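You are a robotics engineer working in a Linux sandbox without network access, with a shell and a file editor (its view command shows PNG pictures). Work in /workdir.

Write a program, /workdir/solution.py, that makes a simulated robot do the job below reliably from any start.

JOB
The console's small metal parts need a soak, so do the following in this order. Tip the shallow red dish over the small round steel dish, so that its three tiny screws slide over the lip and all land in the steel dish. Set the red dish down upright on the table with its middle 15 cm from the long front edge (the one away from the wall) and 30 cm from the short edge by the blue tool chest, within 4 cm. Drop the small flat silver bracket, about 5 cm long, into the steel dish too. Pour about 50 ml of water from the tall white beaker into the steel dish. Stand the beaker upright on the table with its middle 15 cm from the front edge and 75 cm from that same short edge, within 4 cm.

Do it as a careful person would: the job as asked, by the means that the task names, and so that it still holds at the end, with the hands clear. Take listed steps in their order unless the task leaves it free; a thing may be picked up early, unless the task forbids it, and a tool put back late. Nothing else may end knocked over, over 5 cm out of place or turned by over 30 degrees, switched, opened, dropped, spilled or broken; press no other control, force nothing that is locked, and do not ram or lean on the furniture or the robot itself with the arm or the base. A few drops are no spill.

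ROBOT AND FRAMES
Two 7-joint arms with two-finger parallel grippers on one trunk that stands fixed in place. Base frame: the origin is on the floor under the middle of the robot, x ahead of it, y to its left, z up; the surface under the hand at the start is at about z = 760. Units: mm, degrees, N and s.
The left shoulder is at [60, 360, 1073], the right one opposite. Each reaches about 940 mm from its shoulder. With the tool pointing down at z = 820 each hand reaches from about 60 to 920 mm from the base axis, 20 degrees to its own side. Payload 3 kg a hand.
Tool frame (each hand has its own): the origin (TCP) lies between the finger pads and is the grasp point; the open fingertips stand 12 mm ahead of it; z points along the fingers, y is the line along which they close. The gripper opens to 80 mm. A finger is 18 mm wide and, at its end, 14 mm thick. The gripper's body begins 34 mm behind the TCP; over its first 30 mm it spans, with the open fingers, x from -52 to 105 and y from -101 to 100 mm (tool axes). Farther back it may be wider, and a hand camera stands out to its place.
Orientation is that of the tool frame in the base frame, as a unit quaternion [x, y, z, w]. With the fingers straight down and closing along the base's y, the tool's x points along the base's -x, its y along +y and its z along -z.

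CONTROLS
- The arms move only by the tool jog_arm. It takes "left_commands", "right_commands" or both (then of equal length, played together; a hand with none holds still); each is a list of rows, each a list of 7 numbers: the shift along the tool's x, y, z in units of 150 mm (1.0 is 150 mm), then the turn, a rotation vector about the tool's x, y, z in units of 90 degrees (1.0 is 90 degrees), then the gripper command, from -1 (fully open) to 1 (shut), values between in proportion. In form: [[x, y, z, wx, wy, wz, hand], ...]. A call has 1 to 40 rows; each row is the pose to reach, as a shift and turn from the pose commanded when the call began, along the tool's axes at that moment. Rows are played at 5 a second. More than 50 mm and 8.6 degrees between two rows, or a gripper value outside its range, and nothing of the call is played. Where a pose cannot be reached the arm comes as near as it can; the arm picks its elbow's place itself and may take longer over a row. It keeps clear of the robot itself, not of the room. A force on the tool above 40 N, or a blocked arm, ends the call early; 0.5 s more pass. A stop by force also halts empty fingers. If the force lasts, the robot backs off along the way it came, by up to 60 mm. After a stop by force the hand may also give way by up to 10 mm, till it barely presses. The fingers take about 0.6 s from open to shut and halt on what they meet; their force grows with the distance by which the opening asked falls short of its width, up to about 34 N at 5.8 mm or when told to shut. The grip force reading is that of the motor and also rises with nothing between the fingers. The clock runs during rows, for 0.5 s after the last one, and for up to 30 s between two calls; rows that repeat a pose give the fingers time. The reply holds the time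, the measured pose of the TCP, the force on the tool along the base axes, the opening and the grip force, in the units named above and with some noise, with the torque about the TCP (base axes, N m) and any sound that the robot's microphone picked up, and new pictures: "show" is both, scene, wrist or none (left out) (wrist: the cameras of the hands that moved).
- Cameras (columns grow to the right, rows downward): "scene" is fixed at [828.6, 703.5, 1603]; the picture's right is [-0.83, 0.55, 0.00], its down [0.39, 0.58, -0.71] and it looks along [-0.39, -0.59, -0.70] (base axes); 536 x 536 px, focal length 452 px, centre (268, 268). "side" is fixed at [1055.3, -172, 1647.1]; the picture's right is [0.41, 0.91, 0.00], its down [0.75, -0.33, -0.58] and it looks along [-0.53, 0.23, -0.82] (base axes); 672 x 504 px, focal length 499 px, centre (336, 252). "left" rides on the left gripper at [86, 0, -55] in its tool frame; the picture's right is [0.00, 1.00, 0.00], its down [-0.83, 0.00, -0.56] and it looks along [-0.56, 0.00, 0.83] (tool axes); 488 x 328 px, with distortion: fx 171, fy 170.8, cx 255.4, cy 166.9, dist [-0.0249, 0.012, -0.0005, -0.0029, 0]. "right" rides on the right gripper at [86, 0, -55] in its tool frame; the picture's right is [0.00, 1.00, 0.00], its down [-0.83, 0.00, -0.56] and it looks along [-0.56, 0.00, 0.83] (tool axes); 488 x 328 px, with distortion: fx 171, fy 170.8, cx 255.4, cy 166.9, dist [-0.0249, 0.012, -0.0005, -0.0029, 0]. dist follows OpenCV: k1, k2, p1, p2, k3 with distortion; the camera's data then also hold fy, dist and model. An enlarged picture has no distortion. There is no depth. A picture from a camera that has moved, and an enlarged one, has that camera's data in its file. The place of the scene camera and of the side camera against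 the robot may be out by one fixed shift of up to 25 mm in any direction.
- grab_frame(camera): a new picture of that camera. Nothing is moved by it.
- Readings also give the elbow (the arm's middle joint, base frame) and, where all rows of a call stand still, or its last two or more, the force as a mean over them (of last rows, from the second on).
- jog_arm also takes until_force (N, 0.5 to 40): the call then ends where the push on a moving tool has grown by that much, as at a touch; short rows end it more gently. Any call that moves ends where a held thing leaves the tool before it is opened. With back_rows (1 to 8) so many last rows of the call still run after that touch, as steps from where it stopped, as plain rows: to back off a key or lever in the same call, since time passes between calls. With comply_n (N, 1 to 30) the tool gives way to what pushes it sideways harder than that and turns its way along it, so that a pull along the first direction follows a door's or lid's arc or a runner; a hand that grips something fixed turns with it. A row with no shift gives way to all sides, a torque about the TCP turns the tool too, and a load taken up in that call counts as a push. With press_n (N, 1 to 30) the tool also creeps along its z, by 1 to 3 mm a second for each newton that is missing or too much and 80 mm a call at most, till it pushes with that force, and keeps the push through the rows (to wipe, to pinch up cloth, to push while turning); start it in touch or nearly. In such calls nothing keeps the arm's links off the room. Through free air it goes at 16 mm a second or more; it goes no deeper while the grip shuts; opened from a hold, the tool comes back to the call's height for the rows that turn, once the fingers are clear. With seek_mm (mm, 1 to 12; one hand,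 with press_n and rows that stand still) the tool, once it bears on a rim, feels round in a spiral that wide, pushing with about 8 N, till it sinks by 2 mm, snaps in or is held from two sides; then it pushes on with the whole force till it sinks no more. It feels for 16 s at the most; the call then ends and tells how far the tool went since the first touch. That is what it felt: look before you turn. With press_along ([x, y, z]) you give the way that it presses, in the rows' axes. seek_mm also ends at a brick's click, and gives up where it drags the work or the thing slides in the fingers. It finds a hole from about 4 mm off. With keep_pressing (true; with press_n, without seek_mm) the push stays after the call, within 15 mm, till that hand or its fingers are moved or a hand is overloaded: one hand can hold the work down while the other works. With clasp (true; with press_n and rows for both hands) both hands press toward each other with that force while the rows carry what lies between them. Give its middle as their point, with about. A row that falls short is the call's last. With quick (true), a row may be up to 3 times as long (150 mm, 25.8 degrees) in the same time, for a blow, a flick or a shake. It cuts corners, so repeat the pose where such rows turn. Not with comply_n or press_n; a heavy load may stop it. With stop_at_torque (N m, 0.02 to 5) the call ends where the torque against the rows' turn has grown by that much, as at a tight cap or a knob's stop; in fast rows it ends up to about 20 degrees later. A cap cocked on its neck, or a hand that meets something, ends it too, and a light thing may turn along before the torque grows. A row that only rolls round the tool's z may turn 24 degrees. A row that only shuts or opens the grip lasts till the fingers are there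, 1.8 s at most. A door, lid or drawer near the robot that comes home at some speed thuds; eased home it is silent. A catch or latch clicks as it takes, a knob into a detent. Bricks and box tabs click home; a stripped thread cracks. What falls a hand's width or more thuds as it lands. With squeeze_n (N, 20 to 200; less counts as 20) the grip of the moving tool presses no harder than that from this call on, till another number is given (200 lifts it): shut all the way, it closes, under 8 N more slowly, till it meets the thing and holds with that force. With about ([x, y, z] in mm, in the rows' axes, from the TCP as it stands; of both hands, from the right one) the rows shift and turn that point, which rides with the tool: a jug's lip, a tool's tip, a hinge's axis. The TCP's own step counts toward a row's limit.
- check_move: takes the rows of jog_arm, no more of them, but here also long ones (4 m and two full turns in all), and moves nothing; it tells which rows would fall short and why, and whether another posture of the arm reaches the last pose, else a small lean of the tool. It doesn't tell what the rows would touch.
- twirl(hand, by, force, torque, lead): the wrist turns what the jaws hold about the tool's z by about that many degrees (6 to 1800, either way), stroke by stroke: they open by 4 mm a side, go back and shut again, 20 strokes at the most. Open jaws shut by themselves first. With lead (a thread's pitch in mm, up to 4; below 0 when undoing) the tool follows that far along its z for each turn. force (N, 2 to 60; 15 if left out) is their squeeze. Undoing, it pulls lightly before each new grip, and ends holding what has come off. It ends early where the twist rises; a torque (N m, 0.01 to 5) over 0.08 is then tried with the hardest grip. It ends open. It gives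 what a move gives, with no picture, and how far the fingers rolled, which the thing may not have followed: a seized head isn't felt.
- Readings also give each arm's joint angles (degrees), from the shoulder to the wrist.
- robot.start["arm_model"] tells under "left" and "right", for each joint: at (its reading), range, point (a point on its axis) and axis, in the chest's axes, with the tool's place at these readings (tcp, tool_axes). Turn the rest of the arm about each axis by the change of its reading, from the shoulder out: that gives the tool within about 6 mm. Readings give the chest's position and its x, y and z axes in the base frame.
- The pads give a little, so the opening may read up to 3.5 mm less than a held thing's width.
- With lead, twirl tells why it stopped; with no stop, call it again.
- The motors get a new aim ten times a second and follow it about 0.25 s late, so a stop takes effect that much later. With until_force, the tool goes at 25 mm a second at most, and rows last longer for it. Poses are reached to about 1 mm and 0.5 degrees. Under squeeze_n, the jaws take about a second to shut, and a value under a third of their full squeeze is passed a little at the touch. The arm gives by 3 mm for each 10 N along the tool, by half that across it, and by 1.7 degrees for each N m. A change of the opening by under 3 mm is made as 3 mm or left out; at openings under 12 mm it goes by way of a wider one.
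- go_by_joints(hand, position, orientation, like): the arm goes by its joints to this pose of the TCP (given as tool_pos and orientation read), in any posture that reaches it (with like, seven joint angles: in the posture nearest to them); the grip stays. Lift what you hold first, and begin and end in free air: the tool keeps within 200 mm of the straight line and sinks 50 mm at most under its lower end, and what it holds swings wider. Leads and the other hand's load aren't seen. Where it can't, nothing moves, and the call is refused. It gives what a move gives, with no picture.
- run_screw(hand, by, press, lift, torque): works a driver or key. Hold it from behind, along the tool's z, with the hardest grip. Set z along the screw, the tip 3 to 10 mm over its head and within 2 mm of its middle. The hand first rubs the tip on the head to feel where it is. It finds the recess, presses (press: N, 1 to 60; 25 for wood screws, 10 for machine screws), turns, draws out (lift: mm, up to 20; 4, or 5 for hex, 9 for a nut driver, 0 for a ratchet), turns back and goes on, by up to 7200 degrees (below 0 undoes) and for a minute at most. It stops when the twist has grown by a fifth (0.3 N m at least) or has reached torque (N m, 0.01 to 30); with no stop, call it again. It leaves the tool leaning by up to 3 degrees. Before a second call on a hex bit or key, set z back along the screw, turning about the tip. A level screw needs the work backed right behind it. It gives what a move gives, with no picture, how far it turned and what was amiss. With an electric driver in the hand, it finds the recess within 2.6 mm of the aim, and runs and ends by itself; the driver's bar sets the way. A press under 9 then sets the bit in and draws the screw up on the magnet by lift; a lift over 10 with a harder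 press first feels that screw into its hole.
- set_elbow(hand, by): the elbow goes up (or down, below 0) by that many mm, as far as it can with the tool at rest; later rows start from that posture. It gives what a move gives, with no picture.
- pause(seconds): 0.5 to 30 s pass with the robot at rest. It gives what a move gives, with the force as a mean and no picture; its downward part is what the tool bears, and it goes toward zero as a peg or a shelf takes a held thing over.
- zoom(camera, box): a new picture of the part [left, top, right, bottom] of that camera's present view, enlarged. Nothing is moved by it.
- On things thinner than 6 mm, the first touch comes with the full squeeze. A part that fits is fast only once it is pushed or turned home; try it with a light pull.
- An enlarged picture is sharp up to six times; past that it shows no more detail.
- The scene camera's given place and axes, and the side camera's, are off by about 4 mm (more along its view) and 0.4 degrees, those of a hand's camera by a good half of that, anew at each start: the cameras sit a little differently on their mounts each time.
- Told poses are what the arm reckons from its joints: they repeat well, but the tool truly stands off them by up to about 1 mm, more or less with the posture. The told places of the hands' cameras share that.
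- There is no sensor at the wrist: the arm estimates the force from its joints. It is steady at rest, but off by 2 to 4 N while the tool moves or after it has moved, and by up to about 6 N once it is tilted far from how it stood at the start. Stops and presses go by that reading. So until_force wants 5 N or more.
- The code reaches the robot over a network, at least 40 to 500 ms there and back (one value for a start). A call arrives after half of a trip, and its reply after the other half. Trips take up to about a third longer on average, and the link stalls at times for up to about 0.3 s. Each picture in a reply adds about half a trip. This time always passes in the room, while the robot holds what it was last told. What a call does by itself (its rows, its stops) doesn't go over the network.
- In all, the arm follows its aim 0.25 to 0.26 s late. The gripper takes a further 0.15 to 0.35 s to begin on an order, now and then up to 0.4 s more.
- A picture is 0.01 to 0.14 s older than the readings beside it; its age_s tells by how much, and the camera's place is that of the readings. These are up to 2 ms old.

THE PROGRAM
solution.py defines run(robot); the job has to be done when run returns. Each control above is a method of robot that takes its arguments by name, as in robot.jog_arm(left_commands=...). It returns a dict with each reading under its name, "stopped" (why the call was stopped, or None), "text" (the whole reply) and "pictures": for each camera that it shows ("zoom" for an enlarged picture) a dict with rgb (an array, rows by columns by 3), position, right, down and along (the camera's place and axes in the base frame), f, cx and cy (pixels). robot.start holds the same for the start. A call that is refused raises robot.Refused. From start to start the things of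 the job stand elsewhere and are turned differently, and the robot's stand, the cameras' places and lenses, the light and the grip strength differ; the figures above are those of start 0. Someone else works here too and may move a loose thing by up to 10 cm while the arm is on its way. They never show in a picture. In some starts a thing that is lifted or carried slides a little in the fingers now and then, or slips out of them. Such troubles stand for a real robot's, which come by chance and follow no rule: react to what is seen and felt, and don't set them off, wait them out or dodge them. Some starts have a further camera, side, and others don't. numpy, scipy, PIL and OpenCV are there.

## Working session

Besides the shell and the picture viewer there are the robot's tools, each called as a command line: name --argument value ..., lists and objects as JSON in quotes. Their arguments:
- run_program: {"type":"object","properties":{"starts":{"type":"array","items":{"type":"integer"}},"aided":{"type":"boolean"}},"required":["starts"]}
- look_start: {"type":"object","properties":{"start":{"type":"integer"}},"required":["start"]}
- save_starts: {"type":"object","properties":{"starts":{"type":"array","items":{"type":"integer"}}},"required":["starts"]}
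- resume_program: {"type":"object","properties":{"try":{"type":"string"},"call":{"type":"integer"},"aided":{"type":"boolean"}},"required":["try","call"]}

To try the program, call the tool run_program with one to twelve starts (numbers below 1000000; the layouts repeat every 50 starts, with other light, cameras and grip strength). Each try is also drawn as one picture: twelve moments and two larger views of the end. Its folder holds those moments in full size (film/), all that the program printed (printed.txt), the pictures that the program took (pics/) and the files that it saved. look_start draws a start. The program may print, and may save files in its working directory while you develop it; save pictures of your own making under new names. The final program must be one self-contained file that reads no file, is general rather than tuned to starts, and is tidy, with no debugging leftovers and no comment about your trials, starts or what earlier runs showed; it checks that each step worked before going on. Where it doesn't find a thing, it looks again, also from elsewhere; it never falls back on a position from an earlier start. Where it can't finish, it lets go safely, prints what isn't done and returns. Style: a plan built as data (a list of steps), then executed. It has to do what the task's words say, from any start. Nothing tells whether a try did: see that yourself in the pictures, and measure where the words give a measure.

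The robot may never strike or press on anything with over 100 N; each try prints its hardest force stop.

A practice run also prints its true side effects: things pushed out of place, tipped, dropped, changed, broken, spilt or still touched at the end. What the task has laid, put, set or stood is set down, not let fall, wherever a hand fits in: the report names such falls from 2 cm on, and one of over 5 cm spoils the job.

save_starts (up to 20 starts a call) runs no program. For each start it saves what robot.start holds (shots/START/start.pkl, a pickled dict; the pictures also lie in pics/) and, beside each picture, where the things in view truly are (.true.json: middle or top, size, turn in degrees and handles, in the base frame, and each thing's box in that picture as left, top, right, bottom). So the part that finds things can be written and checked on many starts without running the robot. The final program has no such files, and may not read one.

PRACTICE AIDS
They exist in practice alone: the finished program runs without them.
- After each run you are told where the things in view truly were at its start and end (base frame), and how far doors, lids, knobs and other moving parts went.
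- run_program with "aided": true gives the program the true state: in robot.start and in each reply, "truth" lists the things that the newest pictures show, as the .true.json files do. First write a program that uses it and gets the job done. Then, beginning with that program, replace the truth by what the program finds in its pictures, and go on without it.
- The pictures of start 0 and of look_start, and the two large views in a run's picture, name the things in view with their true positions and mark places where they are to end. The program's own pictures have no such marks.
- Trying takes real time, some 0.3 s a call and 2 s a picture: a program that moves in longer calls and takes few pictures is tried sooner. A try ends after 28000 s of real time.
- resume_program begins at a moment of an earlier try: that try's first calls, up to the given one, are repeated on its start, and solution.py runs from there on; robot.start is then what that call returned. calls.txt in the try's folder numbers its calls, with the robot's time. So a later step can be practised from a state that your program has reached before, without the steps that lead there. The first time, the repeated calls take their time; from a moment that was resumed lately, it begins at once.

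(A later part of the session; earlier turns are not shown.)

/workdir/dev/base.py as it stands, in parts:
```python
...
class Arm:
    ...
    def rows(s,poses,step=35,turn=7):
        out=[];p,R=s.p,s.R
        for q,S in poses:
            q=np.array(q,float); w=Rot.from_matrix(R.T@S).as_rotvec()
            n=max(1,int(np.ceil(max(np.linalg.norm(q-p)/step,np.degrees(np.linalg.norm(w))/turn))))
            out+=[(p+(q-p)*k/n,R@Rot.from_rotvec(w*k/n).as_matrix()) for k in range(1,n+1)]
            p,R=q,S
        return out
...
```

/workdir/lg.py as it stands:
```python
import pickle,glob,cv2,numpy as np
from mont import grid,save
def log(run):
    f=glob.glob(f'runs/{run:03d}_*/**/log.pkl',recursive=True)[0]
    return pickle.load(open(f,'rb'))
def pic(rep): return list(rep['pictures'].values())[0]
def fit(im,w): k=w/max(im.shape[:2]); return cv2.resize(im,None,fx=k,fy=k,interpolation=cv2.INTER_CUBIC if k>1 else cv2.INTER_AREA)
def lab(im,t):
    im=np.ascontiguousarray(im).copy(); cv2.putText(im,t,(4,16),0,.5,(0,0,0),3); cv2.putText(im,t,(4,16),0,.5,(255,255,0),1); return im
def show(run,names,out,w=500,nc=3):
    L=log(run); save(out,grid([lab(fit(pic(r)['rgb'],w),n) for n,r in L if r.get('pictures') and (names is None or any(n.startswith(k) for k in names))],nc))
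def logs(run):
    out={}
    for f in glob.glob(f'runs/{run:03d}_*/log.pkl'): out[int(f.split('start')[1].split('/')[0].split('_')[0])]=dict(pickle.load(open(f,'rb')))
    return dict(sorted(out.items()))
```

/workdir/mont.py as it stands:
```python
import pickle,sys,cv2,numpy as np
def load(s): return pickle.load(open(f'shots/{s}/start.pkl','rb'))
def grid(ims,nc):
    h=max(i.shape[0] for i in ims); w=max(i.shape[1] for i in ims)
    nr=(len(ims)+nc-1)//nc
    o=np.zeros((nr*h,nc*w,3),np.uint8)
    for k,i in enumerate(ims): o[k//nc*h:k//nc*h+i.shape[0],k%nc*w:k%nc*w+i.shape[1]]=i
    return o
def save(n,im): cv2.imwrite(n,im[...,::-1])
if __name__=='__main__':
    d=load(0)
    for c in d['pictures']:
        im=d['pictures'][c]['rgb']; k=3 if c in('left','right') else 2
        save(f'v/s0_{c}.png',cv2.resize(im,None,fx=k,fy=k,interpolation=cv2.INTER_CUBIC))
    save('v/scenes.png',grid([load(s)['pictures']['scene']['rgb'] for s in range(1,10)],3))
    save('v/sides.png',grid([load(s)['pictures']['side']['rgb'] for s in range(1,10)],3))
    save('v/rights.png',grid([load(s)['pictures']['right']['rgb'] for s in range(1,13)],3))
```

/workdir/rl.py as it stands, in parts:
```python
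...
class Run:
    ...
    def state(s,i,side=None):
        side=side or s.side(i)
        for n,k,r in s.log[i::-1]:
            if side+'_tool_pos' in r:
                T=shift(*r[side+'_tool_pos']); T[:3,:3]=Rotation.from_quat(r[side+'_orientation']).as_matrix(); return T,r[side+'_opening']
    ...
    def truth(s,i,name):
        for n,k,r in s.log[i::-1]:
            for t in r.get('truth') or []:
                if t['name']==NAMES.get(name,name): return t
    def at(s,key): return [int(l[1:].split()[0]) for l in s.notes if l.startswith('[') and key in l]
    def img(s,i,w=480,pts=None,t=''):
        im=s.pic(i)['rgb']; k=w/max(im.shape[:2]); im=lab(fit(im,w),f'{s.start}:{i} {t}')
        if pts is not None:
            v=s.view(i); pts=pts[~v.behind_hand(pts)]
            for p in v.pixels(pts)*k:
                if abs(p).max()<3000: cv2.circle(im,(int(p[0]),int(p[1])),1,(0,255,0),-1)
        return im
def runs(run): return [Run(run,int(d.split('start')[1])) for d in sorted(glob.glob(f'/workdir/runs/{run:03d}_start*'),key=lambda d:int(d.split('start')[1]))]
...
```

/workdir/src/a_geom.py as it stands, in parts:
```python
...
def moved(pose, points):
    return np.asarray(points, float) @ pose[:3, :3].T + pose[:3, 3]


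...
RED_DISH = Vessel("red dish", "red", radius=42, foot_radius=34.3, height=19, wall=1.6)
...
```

```bash
cd /workdir && cat > t6.py <<'E'
from rl import *
for r in runs(14)+runs(15)+runs(16):
    for i in r.at('red dish left the fingers') if '016' not in r.dir else r.at('held thing left'):
        if r.log[i][0]!='jog_arm': continue
        p=r.log[i][2]; T=r.state(i-1,'right')[0]; rows=r.log[i][1]['right_commands']; n=int(re.findall(r'row (\d+)',p['stopped'])[0])
        t0=[r.log[j][2]['time_s'] for j in r.at('shut') if j<i][-1]
        j=[j for j in r.at('sight') if j>i and r.log[j][0]=='zoom'][0]
        print(r.dir[-11:],'t+%.1f'%(p['time_s']-t0-.5),'z rows',[int(moved(T,np.array(w[:3])*150)[2]-780) for w in rows[max(n-4,0):n]],'now',np.array(p['right_tool_pos']),'landed',r.truth(j,RED_DISH)['centre'],r.truth(j,RED_DISH)['tilt'],[l for l in p['text'].split('\n') if 'heard' in l])
E
python t6.py; grep -h SOUND runs/01[456]*/notes.txt | head; cat runs/016_start8/calls.txt | sed -n 50,56p | cut -c1-200; ls runs/016_start8
```

```text
/014_start8 t+1.3 z rows [4, 8, 11, 15] now [728.9 -50.2 794.7] landed [739.0, -90.0, 770.0] 0 []
014_start29 t+3.2 z rows [50, 68, 86, 104] now [ 818.  -103.9  878.5] landed [825.0, -104.0, 770.0] 0 []
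/015_start1 t+36.3 z rows [144, 122, 101, 79] now [ 452.9 -243.8  875.1] landed [428.0, -268.0, 770.0] 0 []
015_start35 t+3.6 z rows [105, 105, 105, 105] now [700.5 -99.1 884.5] landed [735.0, -106.0, 770.0] 0 []
015_start35 t+27.1 z rows [82, 82, 65, 48] now [335.2  24.9 835.3] landed [340.0, -21.0, 770.0] 0 []
/016_start8 t+7.5 z rows [104, 104, 86, 68] now [ 389.9 -176.   862.3] landed [401.0, -219.0, 770.0] 0 ['heard: thud']
/016_start8 t+2.4 z rows [26] now [ 406.9 -259.5  799.1] landed [393.0, -218.0, 770.0] 0 []
016_start35 t+11.6 z rows [56, 52, 47, 43] now [ 393.1 -263.1  825.5] landed [393.0, -331.0, 770.0] 0 []
[65 113s] SOUND heard: thud
50 87.0 s jog_arm
51 88.4 s jog_arm
52 89.1 s check_move
53 93.3 s jog_arm
54 95.3 s jog_arm
55 95.6 s grab_frame
56 96.1 s zoom
calls.txt
film
film.png
log.pkl
notes.txt
pics
printed.txt
solution.py
```

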